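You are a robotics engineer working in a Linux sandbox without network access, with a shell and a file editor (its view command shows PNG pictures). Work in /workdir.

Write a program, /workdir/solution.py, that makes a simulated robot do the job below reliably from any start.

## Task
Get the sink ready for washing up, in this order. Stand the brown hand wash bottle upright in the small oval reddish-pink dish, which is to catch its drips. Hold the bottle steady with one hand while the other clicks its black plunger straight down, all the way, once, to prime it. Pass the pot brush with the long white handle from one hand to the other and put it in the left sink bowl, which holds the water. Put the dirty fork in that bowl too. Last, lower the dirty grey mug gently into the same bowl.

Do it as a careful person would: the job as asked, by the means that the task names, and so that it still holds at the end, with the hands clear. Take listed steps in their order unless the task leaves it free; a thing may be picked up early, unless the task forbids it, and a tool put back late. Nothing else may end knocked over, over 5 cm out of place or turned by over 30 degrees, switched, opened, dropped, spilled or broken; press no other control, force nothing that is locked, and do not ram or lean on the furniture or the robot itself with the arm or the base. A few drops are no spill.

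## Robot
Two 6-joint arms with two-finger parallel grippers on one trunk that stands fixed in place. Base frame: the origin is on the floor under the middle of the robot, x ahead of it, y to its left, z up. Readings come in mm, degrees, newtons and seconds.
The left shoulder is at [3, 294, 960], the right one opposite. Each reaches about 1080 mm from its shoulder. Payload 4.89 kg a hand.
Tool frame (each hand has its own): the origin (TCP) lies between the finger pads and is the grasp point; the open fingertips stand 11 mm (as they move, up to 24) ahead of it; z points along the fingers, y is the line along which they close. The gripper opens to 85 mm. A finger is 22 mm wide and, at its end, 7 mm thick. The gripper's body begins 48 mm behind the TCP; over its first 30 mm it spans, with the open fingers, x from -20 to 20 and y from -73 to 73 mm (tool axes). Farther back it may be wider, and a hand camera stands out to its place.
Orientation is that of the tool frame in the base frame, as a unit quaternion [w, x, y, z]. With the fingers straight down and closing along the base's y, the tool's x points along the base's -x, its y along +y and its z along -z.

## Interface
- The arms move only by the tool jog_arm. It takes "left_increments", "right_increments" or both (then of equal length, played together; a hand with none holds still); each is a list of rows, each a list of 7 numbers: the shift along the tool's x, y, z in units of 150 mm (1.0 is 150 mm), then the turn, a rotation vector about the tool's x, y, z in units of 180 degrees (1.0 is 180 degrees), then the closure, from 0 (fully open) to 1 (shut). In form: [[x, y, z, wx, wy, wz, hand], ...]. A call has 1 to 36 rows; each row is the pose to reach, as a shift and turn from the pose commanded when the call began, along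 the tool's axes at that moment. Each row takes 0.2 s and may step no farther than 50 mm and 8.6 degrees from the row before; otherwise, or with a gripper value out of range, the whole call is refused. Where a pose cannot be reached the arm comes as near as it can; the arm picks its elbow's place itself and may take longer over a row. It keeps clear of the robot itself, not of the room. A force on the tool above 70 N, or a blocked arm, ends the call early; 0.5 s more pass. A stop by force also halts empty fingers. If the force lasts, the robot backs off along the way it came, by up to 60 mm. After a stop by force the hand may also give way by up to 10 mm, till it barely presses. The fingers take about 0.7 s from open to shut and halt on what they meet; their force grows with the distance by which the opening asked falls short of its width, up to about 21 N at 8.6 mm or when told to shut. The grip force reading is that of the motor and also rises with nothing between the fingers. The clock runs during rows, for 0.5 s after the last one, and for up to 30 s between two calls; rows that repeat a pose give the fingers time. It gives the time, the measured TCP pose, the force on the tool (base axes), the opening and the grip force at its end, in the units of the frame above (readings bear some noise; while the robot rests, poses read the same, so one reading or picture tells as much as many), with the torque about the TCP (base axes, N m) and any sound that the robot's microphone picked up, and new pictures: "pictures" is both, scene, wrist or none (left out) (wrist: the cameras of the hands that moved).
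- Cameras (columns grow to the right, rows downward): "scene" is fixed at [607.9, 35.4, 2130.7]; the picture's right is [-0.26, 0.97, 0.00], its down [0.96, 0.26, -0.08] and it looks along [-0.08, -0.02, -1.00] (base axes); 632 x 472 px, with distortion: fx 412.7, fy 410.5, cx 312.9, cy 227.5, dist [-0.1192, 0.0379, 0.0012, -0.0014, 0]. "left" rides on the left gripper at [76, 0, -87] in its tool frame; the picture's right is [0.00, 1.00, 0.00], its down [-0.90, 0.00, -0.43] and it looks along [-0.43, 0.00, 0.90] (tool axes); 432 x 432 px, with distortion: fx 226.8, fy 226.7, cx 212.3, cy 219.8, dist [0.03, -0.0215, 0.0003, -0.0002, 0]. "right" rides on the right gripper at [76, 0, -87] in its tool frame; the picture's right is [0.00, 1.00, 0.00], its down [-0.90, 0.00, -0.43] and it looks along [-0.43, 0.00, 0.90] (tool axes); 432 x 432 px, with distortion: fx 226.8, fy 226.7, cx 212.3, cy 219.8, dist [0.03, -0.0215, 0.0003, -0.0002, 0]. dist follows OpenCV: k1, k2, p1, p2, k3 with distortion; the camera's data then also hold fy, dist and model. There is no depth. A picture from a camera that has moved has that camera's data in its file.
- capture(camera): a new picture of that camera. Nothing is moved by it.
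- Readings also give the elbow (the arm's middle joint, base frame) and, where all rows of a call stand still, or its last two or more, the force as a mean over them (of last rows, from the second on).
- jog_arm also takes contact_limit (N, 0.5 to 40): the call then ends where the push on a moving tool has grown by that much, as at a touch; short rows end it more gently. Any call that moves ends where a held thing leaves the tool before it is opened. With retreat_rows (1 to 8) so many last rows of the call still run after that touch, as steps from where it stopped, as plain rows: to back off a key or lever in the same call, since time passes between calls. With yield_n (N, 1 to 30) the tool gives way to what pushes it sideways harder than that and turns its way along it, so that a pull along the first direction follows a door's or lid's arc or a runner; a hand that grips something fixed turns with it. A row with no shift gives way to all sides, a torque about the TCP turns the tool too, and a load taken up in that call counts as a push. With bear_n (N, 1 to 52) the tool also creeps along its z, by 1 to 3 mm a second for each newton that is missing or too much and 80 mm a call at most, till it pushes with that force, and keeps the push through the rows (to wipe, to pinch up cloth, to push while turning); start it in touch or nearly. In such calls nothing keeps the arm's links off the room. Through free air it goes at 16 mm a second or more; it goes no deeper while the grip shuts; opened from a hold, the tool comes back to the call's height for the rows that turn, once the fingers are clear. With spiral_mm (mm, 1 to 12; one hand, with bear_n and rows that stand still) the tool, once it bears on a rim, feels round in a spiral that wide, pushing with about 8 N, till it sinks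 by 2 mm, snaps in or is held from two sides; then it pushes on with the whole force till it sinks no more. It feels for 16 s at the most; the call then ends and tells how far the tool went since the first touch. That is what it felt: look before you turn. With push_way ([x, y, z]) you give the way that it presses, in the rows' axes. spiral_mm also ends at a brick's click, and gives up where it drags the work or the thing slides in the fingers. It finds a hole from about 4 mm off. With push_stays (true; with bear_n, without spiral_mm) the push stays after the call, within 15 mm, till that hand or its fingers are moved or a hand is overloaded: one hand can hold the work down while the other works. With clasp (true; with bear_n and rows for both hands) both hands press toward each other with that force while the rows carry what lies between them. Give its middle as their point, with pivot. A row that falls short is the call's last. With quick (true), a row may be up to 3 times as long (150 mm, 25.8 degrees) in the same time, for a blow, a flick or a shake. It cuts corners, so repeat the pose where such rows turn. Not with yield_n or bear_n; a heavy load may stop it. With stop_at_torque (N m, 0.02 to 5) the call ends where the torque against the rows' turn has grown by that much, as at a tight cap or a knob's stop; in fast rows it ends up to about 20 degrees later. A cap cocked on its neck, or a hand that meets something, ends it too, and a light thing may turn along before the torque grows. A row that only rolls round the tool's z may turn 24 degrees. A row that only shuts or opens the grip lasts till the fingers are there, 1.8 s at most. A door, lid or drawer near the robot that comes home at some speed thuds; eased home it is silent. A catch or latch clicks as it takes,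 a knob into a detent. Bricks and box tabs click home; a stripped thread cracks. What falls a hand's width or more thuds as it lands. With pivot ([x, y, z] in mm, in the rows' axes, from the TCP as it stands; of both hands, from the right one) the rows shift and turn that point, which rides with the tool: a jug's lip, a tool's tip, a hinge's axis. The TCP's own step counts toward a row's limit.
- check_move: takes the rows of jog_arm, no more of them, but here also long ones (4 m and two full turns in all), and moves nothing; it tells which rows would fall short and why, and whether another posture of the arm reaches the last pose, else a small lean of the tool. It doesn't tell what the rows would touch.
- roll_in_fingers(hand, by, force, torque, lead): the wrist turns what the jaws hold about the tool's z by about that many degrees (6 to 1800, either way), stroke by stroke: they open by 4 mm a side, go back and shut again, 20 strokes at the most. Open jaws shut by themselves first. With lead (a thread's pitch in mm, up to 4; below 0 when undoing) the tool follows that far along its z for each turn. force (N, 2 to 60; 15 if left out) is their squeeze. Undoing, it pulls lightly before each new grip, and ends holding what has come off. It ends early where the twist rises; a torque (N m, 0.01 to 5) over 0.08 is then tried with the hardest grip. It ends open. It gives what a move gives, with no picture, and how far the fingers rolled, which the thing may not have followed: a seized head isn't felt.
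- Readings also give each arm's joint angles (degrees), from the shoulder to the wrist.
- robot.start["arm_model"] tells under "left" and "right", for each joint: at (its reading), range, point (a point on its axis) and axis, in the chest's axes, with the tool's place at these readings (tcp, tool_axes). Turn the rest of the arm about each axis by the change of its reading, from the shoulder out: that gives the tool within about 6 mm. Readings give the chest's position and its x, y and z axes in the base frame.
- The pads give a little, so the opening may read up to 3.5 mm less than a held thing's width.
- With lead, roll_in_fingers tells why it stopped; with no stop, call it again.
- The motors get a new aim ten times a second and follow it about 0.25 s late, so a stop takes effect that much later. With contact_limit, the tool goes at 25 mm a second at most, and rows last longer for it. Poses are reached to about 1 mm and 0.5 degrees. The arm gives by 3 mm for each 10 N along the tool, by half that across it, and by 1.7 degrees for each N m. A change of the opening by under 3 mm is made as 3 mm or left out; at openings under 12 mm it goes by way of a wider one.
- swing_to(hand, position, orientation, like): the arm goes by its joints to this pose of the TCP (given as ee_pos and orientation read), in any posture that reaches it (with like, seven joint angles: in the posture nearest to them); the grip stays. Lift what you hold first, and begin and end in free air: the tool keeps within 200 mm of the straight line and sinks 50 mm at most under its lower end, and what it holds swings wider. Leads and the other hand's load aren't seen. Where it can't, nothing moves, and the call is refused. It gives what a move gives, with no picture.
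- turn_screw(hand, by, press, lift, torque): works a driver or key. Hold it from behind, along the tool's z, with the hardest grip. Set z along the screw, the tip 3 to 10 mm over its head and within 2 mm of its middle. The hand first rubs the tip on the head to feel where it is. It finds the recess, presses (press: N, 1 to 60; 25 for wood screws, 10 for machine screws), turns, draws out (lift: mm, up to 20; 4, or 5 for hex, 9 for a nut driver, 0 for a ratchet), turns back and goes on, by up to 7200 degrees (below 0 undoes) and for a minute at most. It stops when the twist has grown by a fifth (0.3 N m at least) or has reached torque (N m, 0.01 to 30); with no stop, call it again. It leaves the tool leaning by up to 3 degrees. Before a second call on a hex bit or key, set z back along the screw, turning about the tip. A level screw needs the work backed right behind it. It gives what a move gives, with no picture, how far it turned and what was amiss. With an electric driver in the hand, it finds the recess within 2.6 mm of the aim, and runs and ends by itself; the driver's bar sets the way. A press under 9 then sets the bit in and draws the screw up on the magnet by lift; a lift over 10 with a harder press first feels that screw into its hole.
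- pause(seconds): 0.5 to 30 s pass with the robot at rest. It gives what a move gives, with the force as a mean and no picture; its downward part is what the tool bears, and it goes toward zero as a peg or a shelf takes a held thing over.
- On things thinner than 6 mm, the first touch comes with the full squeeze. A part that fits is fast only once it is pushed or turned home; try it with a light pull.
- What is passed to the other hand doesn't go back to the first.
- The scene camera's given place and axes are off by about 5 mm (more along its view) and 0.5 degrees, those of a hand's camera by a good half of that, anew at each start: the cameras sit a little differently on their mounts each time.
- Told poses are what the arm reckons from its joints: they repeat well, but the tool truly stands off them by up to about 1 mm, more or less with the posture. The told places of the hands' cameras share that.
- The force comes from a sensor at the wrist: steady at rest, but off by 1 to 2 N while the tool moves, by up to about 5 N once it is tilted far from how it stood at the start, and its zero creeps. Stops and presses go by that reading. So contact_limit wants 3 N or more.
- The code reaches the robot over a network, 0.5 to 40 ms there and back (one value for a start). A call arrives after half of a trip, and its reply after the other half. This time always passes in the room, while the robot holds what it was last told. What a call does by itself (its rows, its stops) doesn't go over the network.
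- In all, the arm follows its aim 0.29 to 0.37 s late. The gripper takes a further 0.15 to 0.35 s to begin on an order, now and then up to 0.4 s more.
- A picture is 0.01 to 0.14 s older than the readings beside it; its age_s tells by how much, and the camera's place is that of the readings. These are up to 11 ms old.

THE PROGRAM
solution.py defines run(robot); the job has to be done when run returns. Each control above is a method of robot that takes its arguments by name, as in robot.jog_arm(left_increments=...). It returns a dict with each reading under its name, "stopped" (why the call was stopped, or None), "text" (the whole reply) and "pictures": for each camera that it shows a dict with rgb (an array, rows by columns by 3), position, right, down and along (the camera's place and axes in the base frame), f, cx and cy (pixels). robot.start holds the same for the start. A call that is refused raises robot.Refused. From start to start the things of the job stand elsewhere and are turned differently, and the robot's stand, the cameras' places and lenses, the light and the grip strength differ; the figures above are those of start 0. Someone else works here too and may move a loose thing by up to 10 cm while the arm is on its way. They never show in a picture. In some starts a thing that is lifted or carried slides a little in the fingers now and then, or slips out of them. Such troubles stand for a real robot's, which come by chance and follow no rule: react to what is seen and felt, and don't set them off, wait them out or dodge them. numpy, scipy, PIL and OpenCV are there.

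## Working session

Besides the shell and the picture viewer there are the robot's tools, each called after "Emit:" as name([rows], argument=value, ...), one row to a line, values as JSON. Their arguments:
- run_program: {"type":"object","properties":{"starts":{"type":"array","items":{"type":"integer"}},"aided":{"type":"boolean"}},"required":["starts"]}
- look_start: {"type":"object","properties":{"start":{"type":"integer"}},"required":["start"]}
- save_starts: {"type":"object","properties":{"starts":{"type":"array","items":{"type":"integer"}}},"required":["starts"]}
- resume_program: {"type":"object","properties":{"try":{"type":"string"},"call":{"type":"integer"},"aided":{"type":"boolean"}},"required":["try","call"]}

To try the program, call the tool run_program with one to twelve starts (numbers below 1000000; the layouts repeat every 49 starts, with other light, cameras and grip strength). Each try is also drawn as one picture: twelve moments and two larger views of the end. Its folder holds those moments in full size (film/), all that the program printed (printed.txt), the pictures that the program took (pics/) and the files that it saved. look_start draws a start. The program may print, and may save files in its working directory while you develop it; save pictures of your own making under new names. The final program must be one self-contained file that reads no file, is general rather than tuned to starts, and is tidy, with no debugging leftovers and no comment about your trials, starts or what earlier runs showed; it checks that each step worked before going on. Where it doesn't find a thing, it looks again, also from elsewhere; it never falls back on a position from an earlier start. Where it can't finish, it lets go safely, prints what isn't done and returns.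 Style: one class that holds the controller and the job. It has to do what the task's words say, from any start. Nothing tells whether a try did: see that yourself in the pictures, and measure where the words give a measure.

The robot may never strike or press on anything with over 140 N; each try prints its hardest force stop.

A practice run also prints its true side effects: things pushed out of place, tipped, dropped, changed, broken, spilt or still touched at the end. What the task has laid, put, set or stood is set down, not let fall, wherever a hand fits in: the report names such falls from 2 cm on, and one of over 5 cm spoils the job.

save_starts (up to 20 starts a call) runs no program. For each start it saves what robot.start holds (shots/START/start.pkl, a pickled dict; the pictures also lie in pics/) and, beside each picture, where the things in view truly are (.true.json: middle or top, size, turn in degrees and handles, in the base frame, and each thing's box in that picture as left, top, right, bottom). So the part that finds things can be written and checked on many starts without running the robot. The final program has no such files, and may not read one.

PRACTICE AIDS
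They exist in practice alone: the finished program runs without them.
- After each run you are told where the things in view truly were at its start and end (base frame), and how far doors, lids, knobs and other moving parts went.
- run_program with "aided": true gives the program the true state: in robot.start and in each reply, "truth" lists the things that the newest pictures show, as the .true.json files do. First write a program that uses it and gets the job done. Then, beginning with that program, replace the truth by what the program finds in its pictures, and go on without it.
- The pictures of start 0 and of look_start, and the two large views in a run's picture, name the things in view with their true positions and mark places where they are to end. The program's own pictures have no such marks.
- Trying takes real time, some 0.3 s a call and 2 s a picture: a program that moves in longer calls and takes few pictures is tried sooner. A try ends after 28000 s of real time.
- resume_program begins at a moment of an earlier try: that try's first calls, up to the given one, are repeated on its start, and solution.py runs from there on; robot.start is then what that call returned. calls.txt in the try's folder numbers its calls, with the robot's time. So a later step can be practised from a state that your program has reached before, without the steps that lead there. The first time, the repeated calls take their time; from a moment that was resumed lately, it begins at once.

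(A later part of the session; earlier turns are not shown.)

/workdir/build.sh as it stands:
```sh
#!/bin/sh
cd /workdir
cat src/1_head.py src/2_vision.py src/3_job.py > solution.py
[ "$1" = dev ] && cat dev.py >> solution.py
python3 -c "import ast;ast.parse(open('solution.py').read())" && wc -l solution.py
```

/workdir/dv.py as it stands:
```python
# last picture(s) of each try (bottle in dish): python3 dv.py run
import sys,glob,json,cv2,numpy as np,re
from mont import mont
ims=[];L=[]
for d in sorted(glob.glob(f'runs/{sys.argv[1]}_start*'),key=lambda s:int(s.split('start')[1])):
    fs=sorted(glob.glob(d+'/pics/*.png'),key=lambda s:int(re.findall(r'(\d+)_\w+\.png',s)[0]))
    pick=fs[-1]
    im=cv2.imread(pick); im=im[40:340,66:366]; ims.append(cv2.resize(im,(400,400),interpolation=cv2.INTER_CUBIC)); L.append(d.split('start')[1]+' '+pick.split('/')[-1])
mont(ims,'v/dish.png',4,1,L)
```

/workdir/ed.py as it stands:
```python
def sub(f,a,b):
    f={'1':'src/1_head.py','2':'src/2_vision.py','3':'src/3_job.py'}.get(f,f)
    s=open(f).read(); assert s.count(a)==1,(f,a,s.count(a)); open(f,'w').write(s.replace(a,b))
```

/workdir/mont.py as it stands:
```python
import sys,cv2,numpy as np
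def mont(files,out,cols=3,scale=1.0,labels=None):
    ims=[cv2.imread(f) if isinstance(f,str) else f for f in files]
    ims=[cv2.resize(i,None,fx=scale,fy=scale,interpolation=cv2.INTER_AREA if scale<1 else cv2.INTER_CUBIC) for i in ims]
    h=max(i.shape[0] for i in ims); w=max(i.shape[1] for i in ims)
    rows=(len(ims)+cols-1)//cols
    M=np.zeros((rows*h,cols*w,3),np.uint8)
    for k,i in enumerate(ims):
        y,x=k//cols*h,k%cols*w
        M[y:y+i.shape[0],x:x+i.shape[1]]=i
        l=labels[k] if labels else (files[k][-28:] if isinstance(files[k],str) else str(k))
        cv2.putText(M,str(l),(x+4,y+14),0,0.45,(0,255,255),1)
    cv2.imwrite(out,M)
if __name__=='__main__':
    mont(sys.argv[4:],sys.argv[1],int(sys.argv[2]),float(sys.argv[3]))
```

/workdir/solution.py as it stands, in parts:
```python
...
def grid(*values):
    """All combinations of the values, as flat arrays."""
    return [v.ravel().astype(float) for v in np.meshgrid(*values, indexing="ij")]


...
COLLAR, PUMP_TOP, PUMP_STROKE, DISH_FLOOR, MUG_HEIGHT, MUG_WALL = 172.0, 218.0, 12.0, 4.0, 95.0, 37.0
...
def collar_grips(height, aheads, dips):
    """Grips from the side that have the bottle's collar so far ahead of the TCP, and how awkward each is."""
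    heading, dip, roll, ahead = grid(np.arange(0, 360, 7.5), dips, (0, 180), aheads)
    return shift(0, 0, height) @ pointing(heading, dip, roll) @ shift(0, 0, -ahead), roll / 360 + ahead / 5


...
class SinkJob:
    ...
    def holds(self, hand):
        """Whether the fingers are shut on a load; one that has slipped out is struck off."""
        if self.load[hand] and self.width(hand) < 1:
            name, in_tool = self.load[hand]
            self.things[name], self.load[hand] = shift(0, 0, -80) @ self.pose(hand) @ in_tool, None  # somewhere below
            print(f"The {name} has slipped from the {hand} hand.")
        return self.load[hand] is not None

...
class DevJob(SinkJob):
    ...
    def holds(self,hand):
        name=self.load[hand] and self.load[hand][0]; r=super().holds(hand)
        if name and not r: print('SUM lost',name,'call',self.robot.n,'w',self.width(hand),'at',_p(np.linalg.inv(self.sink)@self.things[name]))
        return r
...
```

```bash
cd /workdir && cat > e25.py <<'E'
from ed import sub
sub('3','''    holds, awkward = collar_grips(COLLAR - 1, (0, 4, 8), (-12, -4, 4, 12, 20))
    across, facing_nozzle, upward = holds[:, :3, 2].T
    awkward += 12 * (upward > 0)  # meant for a fallen bottle whose top lies near a wall
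''','''    holds, awkward = collar_grips(COLLAR - 1, (0, 4, 8))
    across, facing_nozzle, _ = holds[:, :3, 2].T
''')
sub('3','''    holds, awkward = collar_grips(COLLAR - 6, 10, (4, 12, 20))
    _, facing_nozzle, upward = holds[:, :3, 2].T
    return holds, awkward - 16 * upward * (facing_nozzle > 0.4)
''','''    holds, awkward = collar_grips(COLLAR - 6, 10)
    _, facing_nozzle, upward = holds[:, :3, 2].T
    camera_on_top = holds[:, 2, 0] > 0  # from there, the brown bottle hardly shows against the dish
    return holds, awkward - upward * (16 * (facing_nozzle > 0.4) + 8 * camera_on_top)
''')
sub('3','def collar_grips(height, aheads, dips):','def collar_grips(height, aheads):')
sub('3','grid(np.arange(0, 360, 7.5), dips, (0, 180), aheads)','grid(np.arange(0, 360, 7.5), (4, 12, 20), (0, 180), aheads)')
E
python3 e25.py; ./build.sh && awk 'length>120' solution.py; python3 -m pyflakes solution.py 2>/dev/null; cat mock.py | head -60
```

```text
1600 solution.py
import os; os.environ['OMP_NUM_THREADS']=os.environ['OPENBLAS_NUM_THREADS']='1'
import sys,pickle,time,io,contextlib,copy
exec(open('src/1_head.py').read()+open('src/2_vision.py').read()+open('src/3_job.py').read()+open('dev.py').read())
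from tab import things
MOCK=True
class Refused(Exception): pass
class Mock:
    Refused=Refused
    def __init__(s,n):
        s.start=pickle.load(open(f'shots/{n}/start.pkl','rb')); s.tr=copy.deepcopy(things(n)); s.start['truth']=list(s.tr.values()); s.rep=dict(s.start); s.t=0
        s.T={h:SinkJob.pose(type('x',(),{'reading':s.start}),h) for h in HANDS}; s.mingap=(99,None)
    def jog_arm(s,**kw):
        rep=dict(s.rep); rep['stopped']=None; rep['text']=''; rep['truth']=None
        fr=sys._getframe(1); st=[]
        while fr: st.append(fr.f_code.co_name); fr=fr.f_back
        for h in HANDS:
            rows=kw.get(h+'_increments')
            if rows is None: continue
            rows=np.array(rows); assert 1<=len(rows)<=36 and np.isfinite(rows).all()
            P=shift(*(rows[:,:3]*150).T); P[:,:3,:3]=Rotation.from_rotvec(rows[:,3:6]*np.pi).as_matrix(); P=s.T[h]@P
            A=np.concatenate([[s.T[h]],P]); d,a=apart(A[:-1],A[1:])
            if d.max()>50 or a.max()>8.6: raise Refused(f'step {d.max()} {a.max()} {st}')
            q=arm_joints(h,A); 
            if posture_slack(q,40).min()<-4 or np.abs(np.diff(q,axis=0)).max()>30: print('!!! JUMP',np.abs(np.diff(q,axis=0)).max(0),st[:7])
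            T=P[-1]
            if 'contact_limit' in kw and 'lower' in st:
                nm,inn=s.job.load[h]; z={'bottle':914,'brush':700 if (T@inn)[2,3]<900 else 924}.get(nm,750); dz=z-(T@inn)[2,3]
                if dz>0: T=shift(0,0,dz)@T; rep['stopped']='touch'
            if 'bear_n' in kw: T=shift(0,0,-18)@T
            rep[h+'_contact_force']=[0,0,26*('bear_n' in kw)]
            s.T[h]=T; s.t+=0.5+(0.2*len(rows) if 'contact_limit' not in kw else max(0.2*len(rows),d.sum()/25))
            rep[h+'_ee_pos']=list(T[:3,3]); rep[h+'_orientation']=list(np.roll(Rotation.from_matrix(T[:3,:3]).as_quat(),1))
            rep[h+'_joint angles']=list(np.insert(arm_joints(h,T),2,0))
            w=85*(1-rows[-1,6])
            if w<1:
                w=rep[h+'_width'] if rep[h+'_width']<27 else 0
                if ('grasp' in st or 'take_over' in st) and 'set_fingers' in st:
                    f=sys._getframe(1)
                    while 'name' not in f.f_locals and f.f_code.co_name!='take_over': f=f.f_back
                    w={'bottle':25,'brush':14,'fork':7,'mug':3}[f.f_locals.get('name','brush')]
            rep[h+'_width']=w
        rep['t']=s.t; s.rep=rep; return rep
class MockJob(DevJob):
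    def check_cameras(self): pass
    def spot_load(self,hand): return self.pose(hand)@self.load[hand][1]
    def find_sink(self):
        b=self.robot.truth['left sink bowl']['top']; self.sink=shift(b[0],b[1],0.)
    def spot(self,name,hand,around=None):
        self.robot.n+=1
        if name not in self.things: self.things[name]=true_pose(name,self.robot.truth[_NAMES[name]])
        return True
def one(n,verbose=False):
    m=Mock(n); j=MockJob(Spy(m)); m.job=j; t=time.process_time()
    if verbose: j.run(); return
    buf=io.StringIO()
    with contextlib.redirect_stdout(buf):
        try: j.run()
        except Exception as e:
            import traceback; print('Stopped: EXC',traceback.format_exc()[-600:])
    L=buf.getvalue().split('\n')
```

```bash
cd /workdir && time timeout 560 python3 mock.py l 1 10 16 27 36 46 2 3 2>&1 | cut -c1-220
```

```text
10 sim 343s calls 150 cpu 44 bR bL bR bL fR mR sep ['60', '180', '9', '16'] ['route right margin 30 FAILED 4.1s']
1 sim 300s calls 133 cpu 64 bL bR bR fL mL sep ['-43', '186', '22', '59'] ['route left margin 30 FAILED 4.9s', 'route left margin 20 FAILED 4.6s', 'route left margin 12 FAILED 4.6s', 'route left margin 12 FAILED 4.9s', '
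16 sim 282s calls 132 cpu 45 bR bL bR fR mL sep ['311', '22', '25'] ['route right margin 30 FAILED 4.2s']
27 sim 303s calls 135 cpu 36 bR bR bR fR mL sep ['333', '22', '25'] []
36 sim 294s calls 136 cpu 50 bR bR bR fR mR sep ['180', '17', '52'] []
46 sim 301s calls 134 cpu 46 bR bR bR fR mL sep ['272', '47', '15'] []
2 sim 286s calls 133 cpu 48 bR bR bR fR mL sep ['279', '30', '26'] []
3 sim 298s calls 134 cpu 45 bR bR bR fR mL sep ['269', '34', '37'] []
real	3m13.421s
user	6m13.363s
sys	0m3.259s
```

```bash
cd /workdir && ./build.sh && cp solution.py solution_v14.py && cp -r src src_ctx14b
```

```text
1600 solution.py
```

Emit:
run_program(starts=[198,199,200,201,202,203,204,205,207,208,209,210])

```text
start 198: the program ran to its end; ended at 421 s after 151 calls; force stops 0; side effects: none; picture: runs/079_start198/film.png
truly, at the start (base frame, mm): hand wash bottle middle [831.0, 50.0, 1007.0], turned 129.0 degrees; trinket dish middle [293.0, 152.0, 919.0], turned 88.0 degrees; black hand wash pump middle [833.0, 51.0, 1122.0], slid to -0.0 (shut 0.0, open 12.0); pot brush middle [589.0, -622.0, 770.0], turned 12.0 degrees; left sink bowl top [588.0, -145.0, 751.0], turned -90.0 degrees; dirty fork middle [286.0, -364.0, 921.0], turned -76.0 degrees; dirty mug middle [329.0, 512.0, 957.0], turned 80.0 degrees
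truly, at the end (base frame, mm): hand wash bottle middle [293.0, 155.0, 1007.0], turned 106.0 degrees; trinket dish middle [293.0, 152.0, 919.0], turned 88.0 degrees; black hand wash pump middle [296.0, 156.0, 1122.0], slid to -0.0 (shut 0.0, open 12.0); pot brush middle [609.0, -71.0, 804.0], turned 34.0 degrees; left sink bowl top [588.0, -145.0, 751.0], turned -90.0 degrees; dirty mug middle [541.0, -211.0, 797.0], turned -1.0 degrees; pull-down spray head middle [630.0, -503.0, 1108.0], slid to -0.0 (shut 0.0, open 60.0); tap spout middle [746.0, -398.0, 1314.0], turned to 0.0 degrees (shut 0.0, open -75.0)
truly, parts that move: black hand wash pump slides from 0 (shut) to 12 (open) mm: -0 at the start, -0 to 12 on the way, -0 at the end; pull-down spray head slides from 0 (shut) to 60 (open) mm: -0 at the start, -0 to -0 on the way, -0 at the end; tap spout turns from 0 (shut) to -75 (open) degrees: 0 at the start, 0 to 0 on the way, 0 at the end; utensil drawer slides from 0 (shut) to 400 (open) mm: 0 at the start, 0 to 0 on the way, 0 at the end; grey hand soap pump slides from 0 (shut) to 12 (open) mm: -0 at the start, -0 to -0 on the way, -0 at the end; tap lever turns from 0 (shut) to 40 (open) degrees: 0 at the start, 0 to 0 on the way, 0 at the end; tap heat collar turns from 0 (shut) to 60 (open) degrees: 0 at the start, 0 to 0 on the way, 0 at the end; soap dispenser pump slides from 0 (shut) to 14 (open) mm: -0 at the start, -0 to -0 on the way, -0 at the end
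Done: stand the bottle in the dish
Done: prime the pump
Done: pass the brush into the left bowl
Done: put the fork into the left bowl
Done: lower the mug into the left bowl
Done: see that the bottle still stands in the dish

start 199: the program ran to its end; ended at 413 s after 144 calls; force stops 0; side effects: none; picture: runs/079_start199/film.png
truly, at the start (base frame, mm): hand wash bottle middle [893.0, 37.0, 1007.0], turned -49.0 degrees; trinket dish middle [401.0, 319.0, 919.0], turned 18.0 degrees; black hand wash pump middle [891.0, 35.0, 1122.0], slid to -0.0 (shut 0.0, open 12.0); pot brush middle [639.0, -622.0, 770.0], turned 12.0 degrees; left sink bowl top [638.0, -145.0, 751.0], turned -90.0 degrees; dirty fork middle [350.0, -400.0, 921.0], turned -90.0 degrees; dirty mug middle [431.0, 572.0, 957.0], turned 92.0 degrees
truly, at the end (base frame, mm): hand wash bottle middle [388.0, 315.0, 1007.0], turned 3.0 degrees; trinket dish middle [401.0, 319.0, 919.0], turned 17.0 degrees; black hand wash pump middle [388.0, 312.0, 1122.0], slid to -0.0 (shut 0.0, open 12.0); pot brush middle [656.0, -100.0, 804.0], turned 48.0 degrees; left sink bowl top [638.0, -145.0, 751.0], turned -90.0 degrees; dirty mug middle [565.0, -222.0, 798.0], turned 120.0 degrees; pull-down spray head middle [680.0, -503.0, 1108.0], slid to -0.0 (shut 0.0, open 60.0); big plastic cup middle [376.0, -978.0, 1052.0], turned -45.0 degrees; big plastic cup middle [376.0, -978.0, 1032.0], turned -113.0 degrees; big plastic cup middle [376.0, -978.0, 1012.0], turned -90.0 degrees; cleaning vinegar jug middle [522.0, -991.0, 1067.0], turned -89.0 degrees
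truly, parts that move: black hand wash pump slides from 0 (shut) to 12 (open) mm: -0 at the start, -0 to 12 on the way, -0 at the end; pull-down spray head slides from 0 (shut) to 60 (open) mm: -0 at the start, -0 to -0 on the way, -0 at the end; utensil drawer slides from 0 (shut) to 400 (open) mm: 0 at the start, 0 to 0 on the way, 0 at the end; grey hand soap pump slides from 0 (shut) to 12 (open) mm: -0 at the start, -0 to -0 on the way, -0 at the end; tap spout turns from 0 (shut) to -75 (open) degrees: 0 at the start, 0 to 0 on the way, 0 at the end; soap dispenser pump slides from 0 (shut) to 14 (open) mm: -0 at the start, -0 to -0 on the way, -0 at the end; tap lever turns from 0 (shut) to 40 (open) degrees: 0 at the start, 0 to 0 on the way, 0 at the end; tap heat collar turns from 0 (shut) to 60 (open) degrees: 0 at the start, 0 to 0 on the way, 0 at the end
Done: stand the bottle in the dish
Done: prime the pump
Done: pass the brush into the left bowl
Done: put the fork into the left bowl
Done: lower the mug into the left bowl
Done: see that the bottle still stands in the dish

start 200: the program ran to its end; ended at 459 s after 158 calls; force stops 0; side effects: none; picture: runs/079_start200/film.png
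truly, at the start (base frame, mm): hand wash bottle middle [865.0, 98.0, 1007.0], turned -71.0 degrees; trinket dish middle [375.0, 423.0, 919.0], turned -124.0 degrees; black hand wash pump middle [863.0, 97.0, 1122.0], slid to -0.0 (shut 0.0, open 12.0); pot brush middle [639.0, -572.0, 770.0], turned 12.0 degrees; left sink bowl top [638.0, -95.0, 751.0], turned -90.0 degrees; dirty fork middle [354.0, -380.0, 921.0], turned -87.0 degrees; dirty mug middle [362.0, 588.0, 957.0], turned 172.0 degrees
truly, at the end (base frame, mm): hand wash bottle middle [382.0, 425.0, 1007.0], turned -61.0 degrees; trinket dish middle [376.0, 422.0, 919.0], turned -124.0 degrees; black hand wash pump middle [380.0, 424.0, 1122.0], slid to -0.0 (shut 0.0, open 12.0); pot brush middle [652.0, -20.0, 804.0], turned 35.0 degrees; left sink bowl top [638.0, -95.0, 751.0], turned -90.0 degrees; dirty mug middle [563.0, -168.0, 798.0], turned 119.0 degrees; vinegar jug cap middle [526.0, -919.0, 1219.0], turned -89.0 degrees; big plastic cup middle [376.0, -928.0, 1052.0], turned -45.0 degrees; big plastic cup middle [376.0, -928.0, 1032.0], turned -113.0 degrees; big plastic cup middle [376.0, -928.0, 1012.0], turned -90.0 degrees; cleaning vinegar jug middle [522.0, -941.0, 1067.0], turned -89.0 degrees; pull-down spray head middle [680.0, -453.0, 1108.0], slid to -0.0 (shut 0.0, open 60.0)
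truly, parts that move: black hand wash pump slides from 0 (shut) to 12 (open) mm: -0 at the start, -0 to 12 on the way, -0 at the end; pull-down spray head slides from 0 (shut) to 60 (open) mm: -0 at the start, -0 to -0 on the way, -0 at the end; utensil drawer slides from 0 (shut) to 400 (open) mm: 0 at the start, 0 to 0 on the way, 0 at the end; grey hand soap pump slides from 0 (shut) to 12 (open) mm: -0 at the start, -0 to -0 on the way, -0 at the end; tap spout turns from 0 (shut) to -75 (open) degrees: 0 at the start, 0 to 0 on the way, 0 at the end; soap dispenser pump slides from 0 (shut) to 14 (open) mm: -0 at the start, -0 to -0 on the way, -0 at the end; tap lever turns from 0 (shut) to 40 (open) degrees: 0 at the start, 0 to 0 on the way, 0 at the end; tap heat collar turns from 0 (shut) to 60 (open) degrees: 0 at the start, 0 to 0 on the way, 0 at the end
Done: stand the bottle in the dish
Done: prime the pump
Done: pass the brush into the left bowl
The fork has slipped from the right hand.
Done: put the fork into the left bowl
Done: lower the mug into the left bowl
Done: see that the bottle still stands in the dish

start 201: the program ran to its end; ended at 453 s after 157 calls; force stops 0; side effects: none; picture: runs/079_start201/film.png
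truly, at the start (base frame, mm): hand wash bottle middle [831.0, 141.0, 1007.0], turned 86.0 degrees; trinket dish middle [346.0, 378.0, 919.0], turned -31.0 degrees; black hand wash pump middle [834.0, 141.0, 1122.0], slid to -0.0 (shut 0.0, open 12.0); pot brush middle [589.0, -522.0, 770.0], turned 12.0 degrees; left sink bowl top [588.0, -45.0, 751.0], turned -90.0 degrees; dirty fork middle [317.0, -509.0, 921.0], turned 94.0 degrees; dirty mug middle [363.0, 523.0, 957.0], turned 88.0 degrees; tap spout middle [746.0, -298.0, 1314.0], turned to 0.0 degrees (shut 0.0, open -75.0); pull-down spray head middle [630.0, -403.0, 1108.0], slid to -0.0 (shut 0.0, open 60.0)
truly, at the end (base frame, mm): hand wash bottle middle [344.0, 377.0, 1007.0], turned 135.0 degrees; trinket dish middle [346.0, 378.0, 919.0], turned -31.0 degrees; black hand wash pump middle [346.0, 378.0, 1122.0], slid to -0.0 (shut 0.0, open 12.0); pot brush middle [601.0, 26.0, 804.0], turned 34.0 degrees; left sink bowl top [588.0, -45.0, 751.0], turned -90.0 degrees; dirty mug middle [539.0, -127.0, 798.0], turned 16.0 degrees; pull-down spray head middle [630.0, -403.0, 1108.0], slid to -0.0 (shut 0.0, open 60.0); vinegar jug cap middle [476.0, -869.0, 1219.0], turned -89.0 degrees
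truly, parts that move: black hand wash pump slides from 0 (shut) to 12 (open) mm: -0 at the start, -0 to 12 on the way, -0 at the end; tap spout turns from 0 (shut) to -75 (open) degrees: 0 at the start, 0 to 0 on the way, 0 at the end; pull-down spray head slides from 0 (shut) to 60 (open) mm: -0 at the start, -0 to -0 on the way, -0 at the end; utensil drawer slides from 0 (shut) to 400 (open) mm: 0 at the start, 0 to 0 on the way, 0 at the end; grey hand soap pump slides from 0 (shut) to 12 (open) mm: -0 at the start, -0 to -0 on the way, -0 at the end; soap dispenser pump slides from 0 (shut) to 14 (open) mm: -0 at the start, -0 to -0 on the way, -0 at the end; tap lever turns from 0 (shut) to 40 (open) degrees: 0 at the start, 0 to 0 on the way, 0 at the end; tap heat collar turns from 0 (shut) to 60 (open) degrees: 0 at the start, 0 to 0 on the way, 0 at the end
Done: stand the bottle in the dish
Done: prime the pump
Done: pass the brush into the left bowl
Done: put the fork into the left bowl
Done: lower the mug into the left bowl
Done: see that the bottle still stands in the dish

start 202: the program ran to its end; ended at 413 s after 145 calls; force stops 0; side effects: none; picture: runs/079_start202/film.png
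truly, at the start (base frame, mm): hand wash bottle middle [819.0, 98.0, 1007.0], turned -61.0 degrees; trinket dish middle [303.0, 279.0, 919.0], turned 80.0 degrees; black hand wash pump middle [817.0, 97.0, 1122.0], slid to -0.0 (shut 0.0, open 12.0); pot brush middle [589.0, -572.0, 770.0], turned 12.0 degrees; left sink bowl top [588.0, -95.0, 751.0], turned -90.0 degrees; dirty fork middle [277.0, -141.0, 921.0], turned 93.0 degrees; dirty mug middle [327.0, 567.0, 957.0], turned -135.0 degrees; cutlery holder middle [664.0, 205.0, 995.0], turned -90.0 degrees; baking pan middle [772.0, 295.0, 1120.0], turned -90.0 degrees; dish rack middle [655.0, 326.0, 1012.0], turned -90.0 degrees
truly, at the end (base frame, mm): hand wash bottle middle [306.0, 279.0, 1007.0], turned -68.0 degrees; trinket dish middle [303.0, 279.0, 919.0], turned 80.0 degrees; black hand wash pump middle [303.0, 278.0, 1122.0], slid to -0.0 (shut 0.0, open 12.0); pot brush middle [586.0, -46.0, 804.0], turned 34.0 degrees; left sink bowl top [588.0, -95.0, 751.0], turned -90.0 degrees; dirty mug middle [538.0, -174.0, 798.0], turned 31.0 degrees; pull-down spray head middle [630.0, -453.0, 1108.0], slid to -0.0 (shut 0.0, open 60.0); tap spout middle [746.0, -348.0, 1314.0], turned to 0.0 degrees (shut 0.0, open -75.0)
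truly, parts that move: black hand wash pump slides from 0 (shut) to 12 (open) mm: -0 at the start, -0 to 12 on the way, -0 at the end; pull-down spray head slides from 0 (shut) to 60 (open) mm: -0 at the start, -0 to -0 on the way, -0 at the end; tap spout turns from 0 (shut) to -75 (open) degrees: 0 at the start, 0 to 0 on the way, 0 at the end; grey hand soap pump slides from 0 (shut) to 12 (open) mm: -0 at the start, -0 to -0 on the way, -0 at the end; utensil drawer slides from 0 (shut) to 400 (open) mm: 0 at the start, 0 to 0 on the way, 0 at the end; soap dispenser pump slides from 0 (shut) to 14 (open) mm: -0 at the start, -0 to -0 on the way, -0 at the end; tap heat collar turns from 0 (shut) to 60 (open) degrees: 0 at the start, 0 to 0 on the way, 0 at the end; tap lever turns from 0 (shut) to 40 (open) degrees: 0 at the start, 0 to 0 on the way, 0 at the end
Done: stand the bottle in the dish
Done: prime the pump
Done: pass the brush into the left bowl
Done: put the fork into the left bowl
Done: lower the mug into the left bowl
Done: see that the bottle still stands in the dish

start 203: the program ran to its end; ended at 414 s after 143 calls; force stops 0; side effects: none; picture: runs/079_start203/film.png
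truly, at the start (base frame, mm): hand wash bottle middle [952.0, 136.0, 1007.0], turned -134.0 degrees; trinket dish middle [425.0, 258.0, 919.0], turned -114.0 degrees; black hand wash pump middle [950.0, 138.0, 1122.0], slid to -0.0 (shut 0.0, open 12.0); pot brush middle [689.0, -522.0, 770.0], turned 12.0 degrees; left sink bowl top [688.0, -45.0, 751.0], turned -90.0 degrees; dirty fork middle [401.0, -167.0, 921.0], turned -84.0 degrees; dirty mug middle [558.0, 676.0, 957.0], turned 63.0 degrees
truly, at the end (base frame, mm): hand wash bottle middle [422.0, 261.0, 1007.0], turned -107.0 degrees; trinket dish middle [425.0, 258.0, 919.0], turned -114.0 degrees; black hand wash pump middle [420.0, 262.0, 1122.0], slid to -0.0 (shut 0.0, open 12.0); pot brush middle [685.0, 10.0, 804.0], turned 34.0 degrees; dirty mug middle [638.0, -125.0, 798.0], turned 15.0 degrees; big plastic cup middle [426.0, -878.0, 1052.0], turned -45.0 degrees; big plastic cup middle [426.0, -878.0, 1032.0], turned -113.0 degrees; big plastic cup middle [426.0, -878.0, 1012.0], turned -90.0 degrees; cleaning vinegar jug middle [572.0, -891.0, 1067.0], turned -89.0 degrees
truly, parts that move: black hand wash pump slides from 0 (shut) to 12 (open) mm: -0 at the start, -0 to 12 on the way, -0 at the end; utensil drawer slides from 0 (shut) to 400 (open) mm: 0 at the start, 0 to 0 on the way, 0 at the end; grey hand soap pump slides from 0 (shut) to 12 (open) mm: -0 at the start, -0 to -0 on the way, -0 at the end; pull-down spray head slides from 0 (shut) to 60 (open) mm: -0 at the start, -0 to -0 on the way, -0 at the end; tap spout turns from 0 (shut) to -75 (open) degrees: 0 at the start, 0 to 0 on the way, 0 at the end; soap dispenser pump slides from 0 (shut) to 14 (open) mm: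 -0 at the start, -0 to -0 on the way, -0 at the end; tap lever turns from 0 (shut) to 40 (open) degrees: 0 at the start, 0 to 0 on the way, 0 at the end; tap heat collar turns from 0 (shut) to 60 (open) degrees: 0 at the start, 0 to 0 on the way, 0 at the end
Done: stand the bottle in the dish
Done: prime the pump
Done: pass the brush into the left bowl
Done: put the fork into the left bowl
Done: lower the mug into the left bowl
Done: see that the bottle still stands in the dish

start 204: the program ran to its end; ended at 407 s after 150 calls; force stops 0; side effects: none; picture: runs/079_start204/film.png
truly, at the start (base frame, mm): hand wash bottle middle [972.0, -65.0, 1007.0], turned 126.0 degrees; trinket dish middle [432.0, 108.0, 919.0], turned -49.0 degrees; black hand wash pump middle [974.0, -64.0, 1122.0], slid to -0.0 (shut 0.0, open 12.0); pot brush middle [689.0, -722.0, 770.0], turned 12.0 degrees; left sink bowl top [688.0, -245.0, 751.0], turned -90.0 degrees; dirty fork middle [416.0, -582.0, 921.0], turned -102.0 degrees; dirty mug middle [486.0, 499.0, 957.0], turned 168.0 degrees
truly, at the end (base frame, mm): hand wash bottle middle [433.0, 109.0, 1007.0], turned 126.0 degrees; trinket dish middle [432.0, 108.0, 919.0], turned -49.0 degrees; black hand wash pump middle [436.0, 110.0, 1122.0], slid to -0.0 (shut 0.0, open 12.0); pot brush middle [702.0, -203.0, 804.0], turned 48.0 degrees; left sink bowl top [688.0, -245.0, 751.0], turned -90.0 degrees; dirty mug middle [612.0, -344.0, 799.0], turned -135.0 degrees; pull-down spray head middle [730.0, -603.0, 1108.0], slid to -0.0 (shut 0.0, open 60.0)
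truly, parts that move: black hand wash pump slides from 0 (shut) to 12 (open) mm: -0 at the start, -0 to 12 on the way, -0 at the end; pull-down spray head slides from 0 (shut) to 60 (open) mm: -0 at the start, -0 to -0 on the way, -0 at the end; utensil drawer slides from 0 (shut) to 400 (open) mm: 0 at the start, 0 to 0 on the way, 0 at the end; grey hand soap pump slides from 0 (shut) to 12 (open) mm: -0 at the start, -0 to -0 on the way, -0 at the end; tap spout turns from 0 (shut) to -75 (open) degrees: 0 at the start, 0 to 0 on the way, 0 at the end; soap dispenser pump slides from 0 (shut) to 14 (open) mm: -0 at the start, -0 to -0 on the way, -0 at the end; tap lever turns from 0 (shut) to 40 (open) degrees: 0 at the start, 0 to 0 on the way, 0 at the end
Done: stand the bottle in the dish
Done: prime the pump
Done: pass the brush into the left bowl
Done: put the fork into the left bowl
Done: lower the mug into the left bowl
Done: see that the bottle still stands in the dish

start 205: the program ran to its end; ended at 411 s after 148 calls; force stops 0; side effects: none; picture: runs/079_start205/film.png
truly, at the start (base frame, mm): hand wash bottle middle [871.0, 37.0, 1007.0], turned 44.0 degrees; trinket dish middle [328.0, 208.0, 919.0], turned -2.0 degrees; black hand wash pump middle [873.0, 35.0, 1122.0], slid to -0.0 (shut 0.0, open 12.0); pot brush middle [589.0, -622.0, 770.0], turned 12.0 degrees; left sink bowl top [588.0, -145.0, 751.0], turned -90.0 degrees; dirty fork middle [288.0, -483.0, 921.0], turned 74.0 degrees; dirty mug middle [317.0, 502.0, 957.0], turned 30.0 degrees; cutlery holder middle [664.0, 155.0, 995.0], turned -90.0 degrees
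truly, at the end (base frame, mm): hand wash bottle middle [327.0, 209.0, 1007.0], turned 43.0 degrees; trinket dish middle [328.0, 208.0, 919.0], turned -2.0 degrees; black hand wash pump middle [328.0, 207.0, 1122.0], slid to -0.0 (shut 0.0, open 12.0); pot brush middle [606.0, -72.0, 804.0], turned 33.0 degrees; left sink bowl top [588.0, -145.0, 751.0], turned -90.0 degrees; dirty mug middle [539.0, -214.0, 798.0], turned -13.0 degrees; pull-down spray head middle [630.0, -503.0, 1108.0], slid to -0.0 (shut 0.0, open 60.0); tap spout middle [746.0, -398.0, 1314.0], turned to 0.0 degrees (shut 0.0, open -75.0)
truly, parts that move: black hand wash pump slides from 0 (shut) to 12 (open) mm: -0 at the start, -0 to 12 on the way, -0 at the end; pull-down spray head slides from 0 (shut) to 60 (open) mm: -0 at the start, -0 to -0 on the way, -0 at the end; tap spout turns from 0 (shut) to -75 (open) degrees: 0 at the start, 0 to 0 on the way, 0 at the end; utensil drawer slides from 0 (shut) to 400 (open) mm: 0 at the start, 0 to 0 on the way, 0 at the end; grey hand soap pump slides from 0 (shut) to 12 (open) mm: -0 at the start, -0 to -0 on the way, -0 at the end; soap dispenser pump slides from 0 (shut) to 14 (open) mm: -0 at the start, -0 to -0 on the way, -0 at the end; tap heat collar turns from 0 (shut) to 60 (open) degrees: 0 at the start, 0 to 0 on the way, 0 at the end; tap lever turns from 0 (shut) to 40 (open) degrees: 0 at the start, 0 to 0 on the way, 0 at the end
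Done: stand the bottle in the dish
Done: prime the pump
Done: pass the brush into the left bowl
Done: put the fork into the left bowl
Done: lower the mug into the left bowl
Done: see that the bottle still stands in the dish

start 207: the program ran to its end; ended at 409 s after 144 calls; force stops 0; side effects: none; picture: runs/079_start207/film.png
truly, at the start (base frame, mm): hand wash bottle middle [856.0, 150.0, 1007.0], turned -102.0 degrees; trinket dish middle [303.0, 324.0, 919.0], turned -94.0 degrees; black hand wash pump middle [854.0, 150.0, 1122.0], slid to -0.0 (shut 0.0, open 12.0); pot brush middle [589.0, -522.0, 770.0], turned 12.0 degrees; left sink bowl top [588.0, -45.0, 751.0], turned -90.0 degrees; dirty fork middle [277.0, -429.0, 921.0], turned 98.0 degrees; dirty mug middle [466.0, 662.0, 957.0], turned 60.0 degrees; cutlery holder middle [664.0, 255.0, 995.0], turned -90.0 degrees; baking pan middle [772.0, 345.0, 1120.0], turned -90.0 degrees; tap spout middle [746.0, -298.0, 1314.0], turned to 0.0 degrees (shut 0.0, open -75.0); dish rack middle [655.0, 376.0, 1012.0], turned -90.0 degrees
truly, at the end (base frame, mm): hand wash bottle middle [300.0, 325.0, 1007.0], turned -39.0 degrees; trinket dish middle [303.0, 324.0, 919.0], turned -94.0 degrees; black hand wash pump middle [298.0, 323.0, 1122.0], slid to -0.0 (shut 0.0, open 12.0); pot brush middle [604.0, 26.0, 804.0], turned 34.0 degrees; dirty mug middle [515.0, -119.0, 798.0], turned 122.0 degrees; pull-down spray head middle [630.0, -403.0, 1108.0], slid to -0.0 (shut 0.0, open 60.0); vinegar jug cap middle [476.0, -869.0, 1219.0], turned -89.0 degrees
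truly, parts that move: black hand wash pump slides from 0 (shut) to 12 (open) mm: -0 at the start, -0 to 12 on the way, -0 at the end; tap spout turns from 0 (shut) to -75 (open) degrees: 0 at the start, 0 to 0 on the way, 0 at the end; pull-down spray head slides from 0 (shut) to 60 (open) mm: -0 at the start, -0 to -0 on the way, -0 at the end; grey hand soap pump slides from 0 (shut) to 12 (open) mm: -0 at the start, -0 to -0 on the way, -0 at the end; utensil drawer slides from 0 (shut) to 400 (open) mm: 0 at the start, 0 to 0 on the way, 0 at the end; tap heat collar turns from 0 (shut) to 60 (open) degrees: 0 at the start, 0 to 0 on the way, 0 at the end; soap dispenser pump slides from 0 (shut) to 14 (open) mm: -0 at the start, -0 to -0 on the way, -0 at the end
Done: stand the bottle in the dish
Done: prime the pump
Done: pass the brush into the left bowl
Done: put the fork into the left bowl
Done: lower the mug into the left bowl
Done: see that the bottle still stands in the dish

start 208: the program ran to its end; ended at 412 s after 150 calls; force stops 0; side effects: none; picture: runs/079_start208/film.png
truly, at the start (base frame, mm): hand wash bottle middle [847.0, -56.0, 1007.0], turned -108.0 degrees; trinket dish middle [319.0, 60.0, 919.0], turned -161.0 degrees; black hand wash pump middle [845.0, -55.0, 1122.0], slid to -0.0 (shut 0.0, open 12.0); pot brush middle [589.0, -722.0, 770.0], turned 12.0 degrees; left sink bowl top [588.0, -245.0, 751.0], turned -90.0 degrees; dirty fork middle [307.0, -307.0, 921.0], turned -70.0 degrees; dirty mug middle [352.0, 516.0, 957.0], turned 173.0 degrees; cutlery holder middle [664.0, 55.0, 995.0], turned -90.0 degrees; baking pan middle [772.0, 145.0, 1120.0], turned -90.0 degrees
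truly, at the end (base frame, mm): hand wash bottle middle [318.0, 65.0, 1007.0], turned -117.0 degrees; trinket dish middle [319.0, 62.0, 919.0], turned -159.0 degrees; black hand wash pump middle [316.0, 66.0, 1122.0], slid to -0.0 (shut 0.0, open 12.0); pot brush middle [597.0, -147.0, 804.0], turned -16.0 degrees; dirty mug middle [520.0, -306.0, 798.0], turned -104.0 degrees; pull-down spray head middle [630.0, -603.0, 1108.0], slid to -0.0 (shut 0.0, open 60.0); tap spout middle [746.0, -498.0, 1314.0], turned to 0.0 degrees (shut 0.0, open -75.0)
truly, parts that move: black hand wash pump slides from 0 (shut) to 12 (open) mm: -0 at the start, -0 to 12 on the way, -0 at the end; pull-down spray head slides from 0 (shut) to 60 (open) mm: -0 at the start, -0 to -0 on the way, -0 at the end; tap spout turns from 0 (shut) to -75 (open) degrees: 0 at the start, 0 to 0 on the way, 0 at the end; utensil drawer slides from 0 (shut) to 400 (open) mm: 0 at the start, 0 to 0 on the way, 0 at the end; grey hand soap pump slides from 0 (shut) to 12 (open) mm: -0 at the start, -0 to -0 on the way, -0 at the end; soap dispenser pump slides from 0 (shut) to 14 (open) mm: -0 at the start, -0 to -0 on the way, -0 at the end
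Done: stand the bottle in the dish
Done: prime the pump
Done: pass the brush into the left bowl
Done: put the fork into the left bowl
Done: lower the mug into the left bowl
Done: see that the bottle still stands in the dish

start 209: the program ran to its end; ended at 405 s after 144 calls; force stops 0; side effects: none; picture: runs/079_start209/film.png
truly, at the start (base frame, mm): hand wash bottle middle [881.0, 92.0, 1007.0], turned 163.0 degrees; trinket dish middle [383.0, 202.0, 919.0], turned 76.0 degrees; black hand wash pump middle [882.0, 94.0, 1122.0], slid to -0.0 (shut 0.0, open 12.0); pot brush middle [639.0, -572.0, 770.0], turned 12.0 degrees; left sink bowl top [638.0, -95.0, 751.0], turned -90.0 degrees; dirty fork middle [360.0, -433.0, 922.0], turned -109.0 degrees; dirty mug middle [359.0, 431.0, 957.0], turned -112.0 degrees
truly, at the end (base frame, mm): hand wash bottle middle [386.0, 203.0, 1007.0], turned -111.0 degrees; trinket dish middle [383.0, 202.0, 919.0], turned 76.0 degrees; black hand wash pump middle [383.0, 204.0, 1122.0], slid to -0.0 (shut 0.0, open 12.0); pot brush middle [656.0, -41.0, 804.0], turned 49.0 degrees; left sink bowl top [638.0, -95.0, 751.0], turned -90.0 degrees; dirty mug middle [565.0, -164.0, 798.0], turned 122.0 degrees; vinegar jug cap middle [526.0, -919.0, 1219.0], turned -89.0 degrees; big plastic cup middle [376.0, -928.0, 1052.0], turned -45.0 degrees; big plastic cup middle [376.0, -928.0, 1032.0], turned -113.0 degrees; big plastic cup middle [376.0, -928.0, 1012.0], turned -90.0 degrees; cleaning vinegar jug middle [522.0, -941.0, 1067.0], turned -89.0 degrees; pull-down spray head middle [680.0, -453.0, 1108.0], slid to -0.0 (shut 0.0, open 60.0)
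truly, parts that move: black hand wash pump slides from 0 (shut) to 12 (open) mm: -0 at the start, -0 to 12 on the way, -0 at the end; pull-down spray head slides from 0 (shut) to 60 (open) mm: -0 at the start, -0 to -0 on the way, -0 at the end; utensil drawer slides from 0 (shut) to 400 (open) mm: 0 at the start, 0 to 0 on the way, 0 at the end; grey hand soap pump slides from 0 (shut) to 12 (open) mm: -0 at the start, -0 to -0 on the way, -0 at the end; tap spout turns from 0 (shut) to -75 (open) degrees: 0 at the start, 0 to 0 on the way, 0 at the end; tap lever turns from 0 (shut) to 40 (open) degrees: 0 at the start, 0 to 0 on the way, 0 at the end; tap heat collar turns from 0 (shut) to 60 (open) degrees: 0 at the start, 0 to 0 on the way, 0 at the end; soap dispenser pump slides from 0 (shut) to 14 (open) mm: -0 at the start, -0 to -0 on the way, -0 at the end
Done: stand the bottle in the dish
Done: prime the pump
Done: pass the brush into the left bowl
Done: put the fork into the left bowl
Done: lower the mug into the left bowl
Done: see that the bottle still stands in the dish

start 210: the program ran to its end; ended at 408 s after 145 calls; force stops 0; side effects: none; picture: runs/079_start210/film.png
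truly, at the start (base frame, mm): hand wash bottle middle [920.0, 109.0, 1007.0], turned 94.0 degrees; trinket dish middle [434.0, 374.0, 919.0], turned -110.0 degrees; black hand wash pump middle [923.0, 109.0, 1122.0], slid to -0.0 (shut 0.0, open 12.0); pot brush middle [689.0, -572.0, 770.0], turned 12.0 degrees; left sink bowl top [688.0, -95.0, 751.0], turned -90.0 degrees; dirty fork middle [404.0, -445.0, 921.0], turned 84.0 degrees; dirty mug middle [439.0, 635.0, 957.0], turned 66.0 degrees
truly, at the end (base frame, mm): hand wash bottle middle [434.0, 380.0, 1007.0], turned 99.0 degrees; trinket dish middle [434.0, 374.0, 919.0], turned -110.0 degrees; black hand wash pump middle [436.0, 380.0, 1122.0], slid to -0.0 (shut 0.0, open 12.0); pot brush middle [705.0, -22.0, 804.0], turned 34.0 degrees; dirty mug middle [618.0, -167.0, 798.0], turned 120.0 degrees; big plastic cup middle [426.0, -928.0, 1052.0], turned -45.0 degrees; big plastic cup middle [426.0, -928.0, 1032.0], turned -113.0 degrees; big plastic cup middle [426.0, -928.0, 1012.0], turned -90.0 degrees; cleaning vinegar jug middle [572.0, -941.0, 1067.0], turned -89.0 degrees
truly, parts that move: black hand wash pump slides from 0 (shut) to 12 (open) mm: -0 at the start, -0 to 12 on the way, -0 at the end; utensil drawer slides from 0 (shut) to 400 (open) mm: 0 at the start, 0 to 0 on the way, 0 at the end; grey hand soap pump slides from 0 (shut) to 12 (open) mm: -0 at the start, -0 to -0 on the way, -0 at the end; pull-down spray head slides from 0 (shut) to 60 (open) mm: -0 at the start, -0 to -0 on the way, -0 at the end; tap spout turns from 0 (shut) to -75 (open) degrees: 0 at the start, 0 to 0 on the way, 0 at the end; soap dispenser pump slides from 0 (shut) to 14 (open) mm: -0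 at the start, -0 to -0 on the way, -0 at the end; tap lever turns from 0 (shut) to 40 (open) degrees: 0 at the start, 0 to 0 on the way, 0 at the end; tap heat collar turns from 0 (shut) to 60 (open) degrees: 0 at the start, 0 to 0 on the way, 0 at the end
Done: stand the bottle in the dish
Done: prime the pump
Done: pass the brush into the left bowl
Done: put the fork into the left bowl
Done: lower the mug into the left bowl
Done: see that the bottle still stands in the dish
```

```bash
cd /workdir; cat endv.py; python3 endv.py 079; python3 dv.py 079
```

```text
# last close view of the left bowl in each try: python3 endv.py run
import sys,glob,json,cv2,numpy as np,re
from mont import mont
ims=[];L=[]
for d in sorted(glob.glob(f'runs/{sys.argv[1]}_start*'),key=lambda s:int(s.split('start')[1])):
    fs=sorted(glob.glob(d+'/pics/*.png'),key=lambda s:int(re.findall(r'(\d+)_\w+\.png',s)[0]))
    pick=None
    for f in fs[::-1]:
        j=json.load(open(f[:-4]+'.json'))
        a=j.get('along') or j.get('camera',{}).get('along')
        if a[2]<-0.8: pick=f;break
    im=cv2.imread(pick); im=im[20:340,50:370]; ims.append(cv2.resize(im,(440,440),interpolation=cv2.INTER_CUBIC)); L.append(d.split('start')[1]+' '+pick.split('/')[-1])
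mont(ims,'v/end.png',4,1,L)
```

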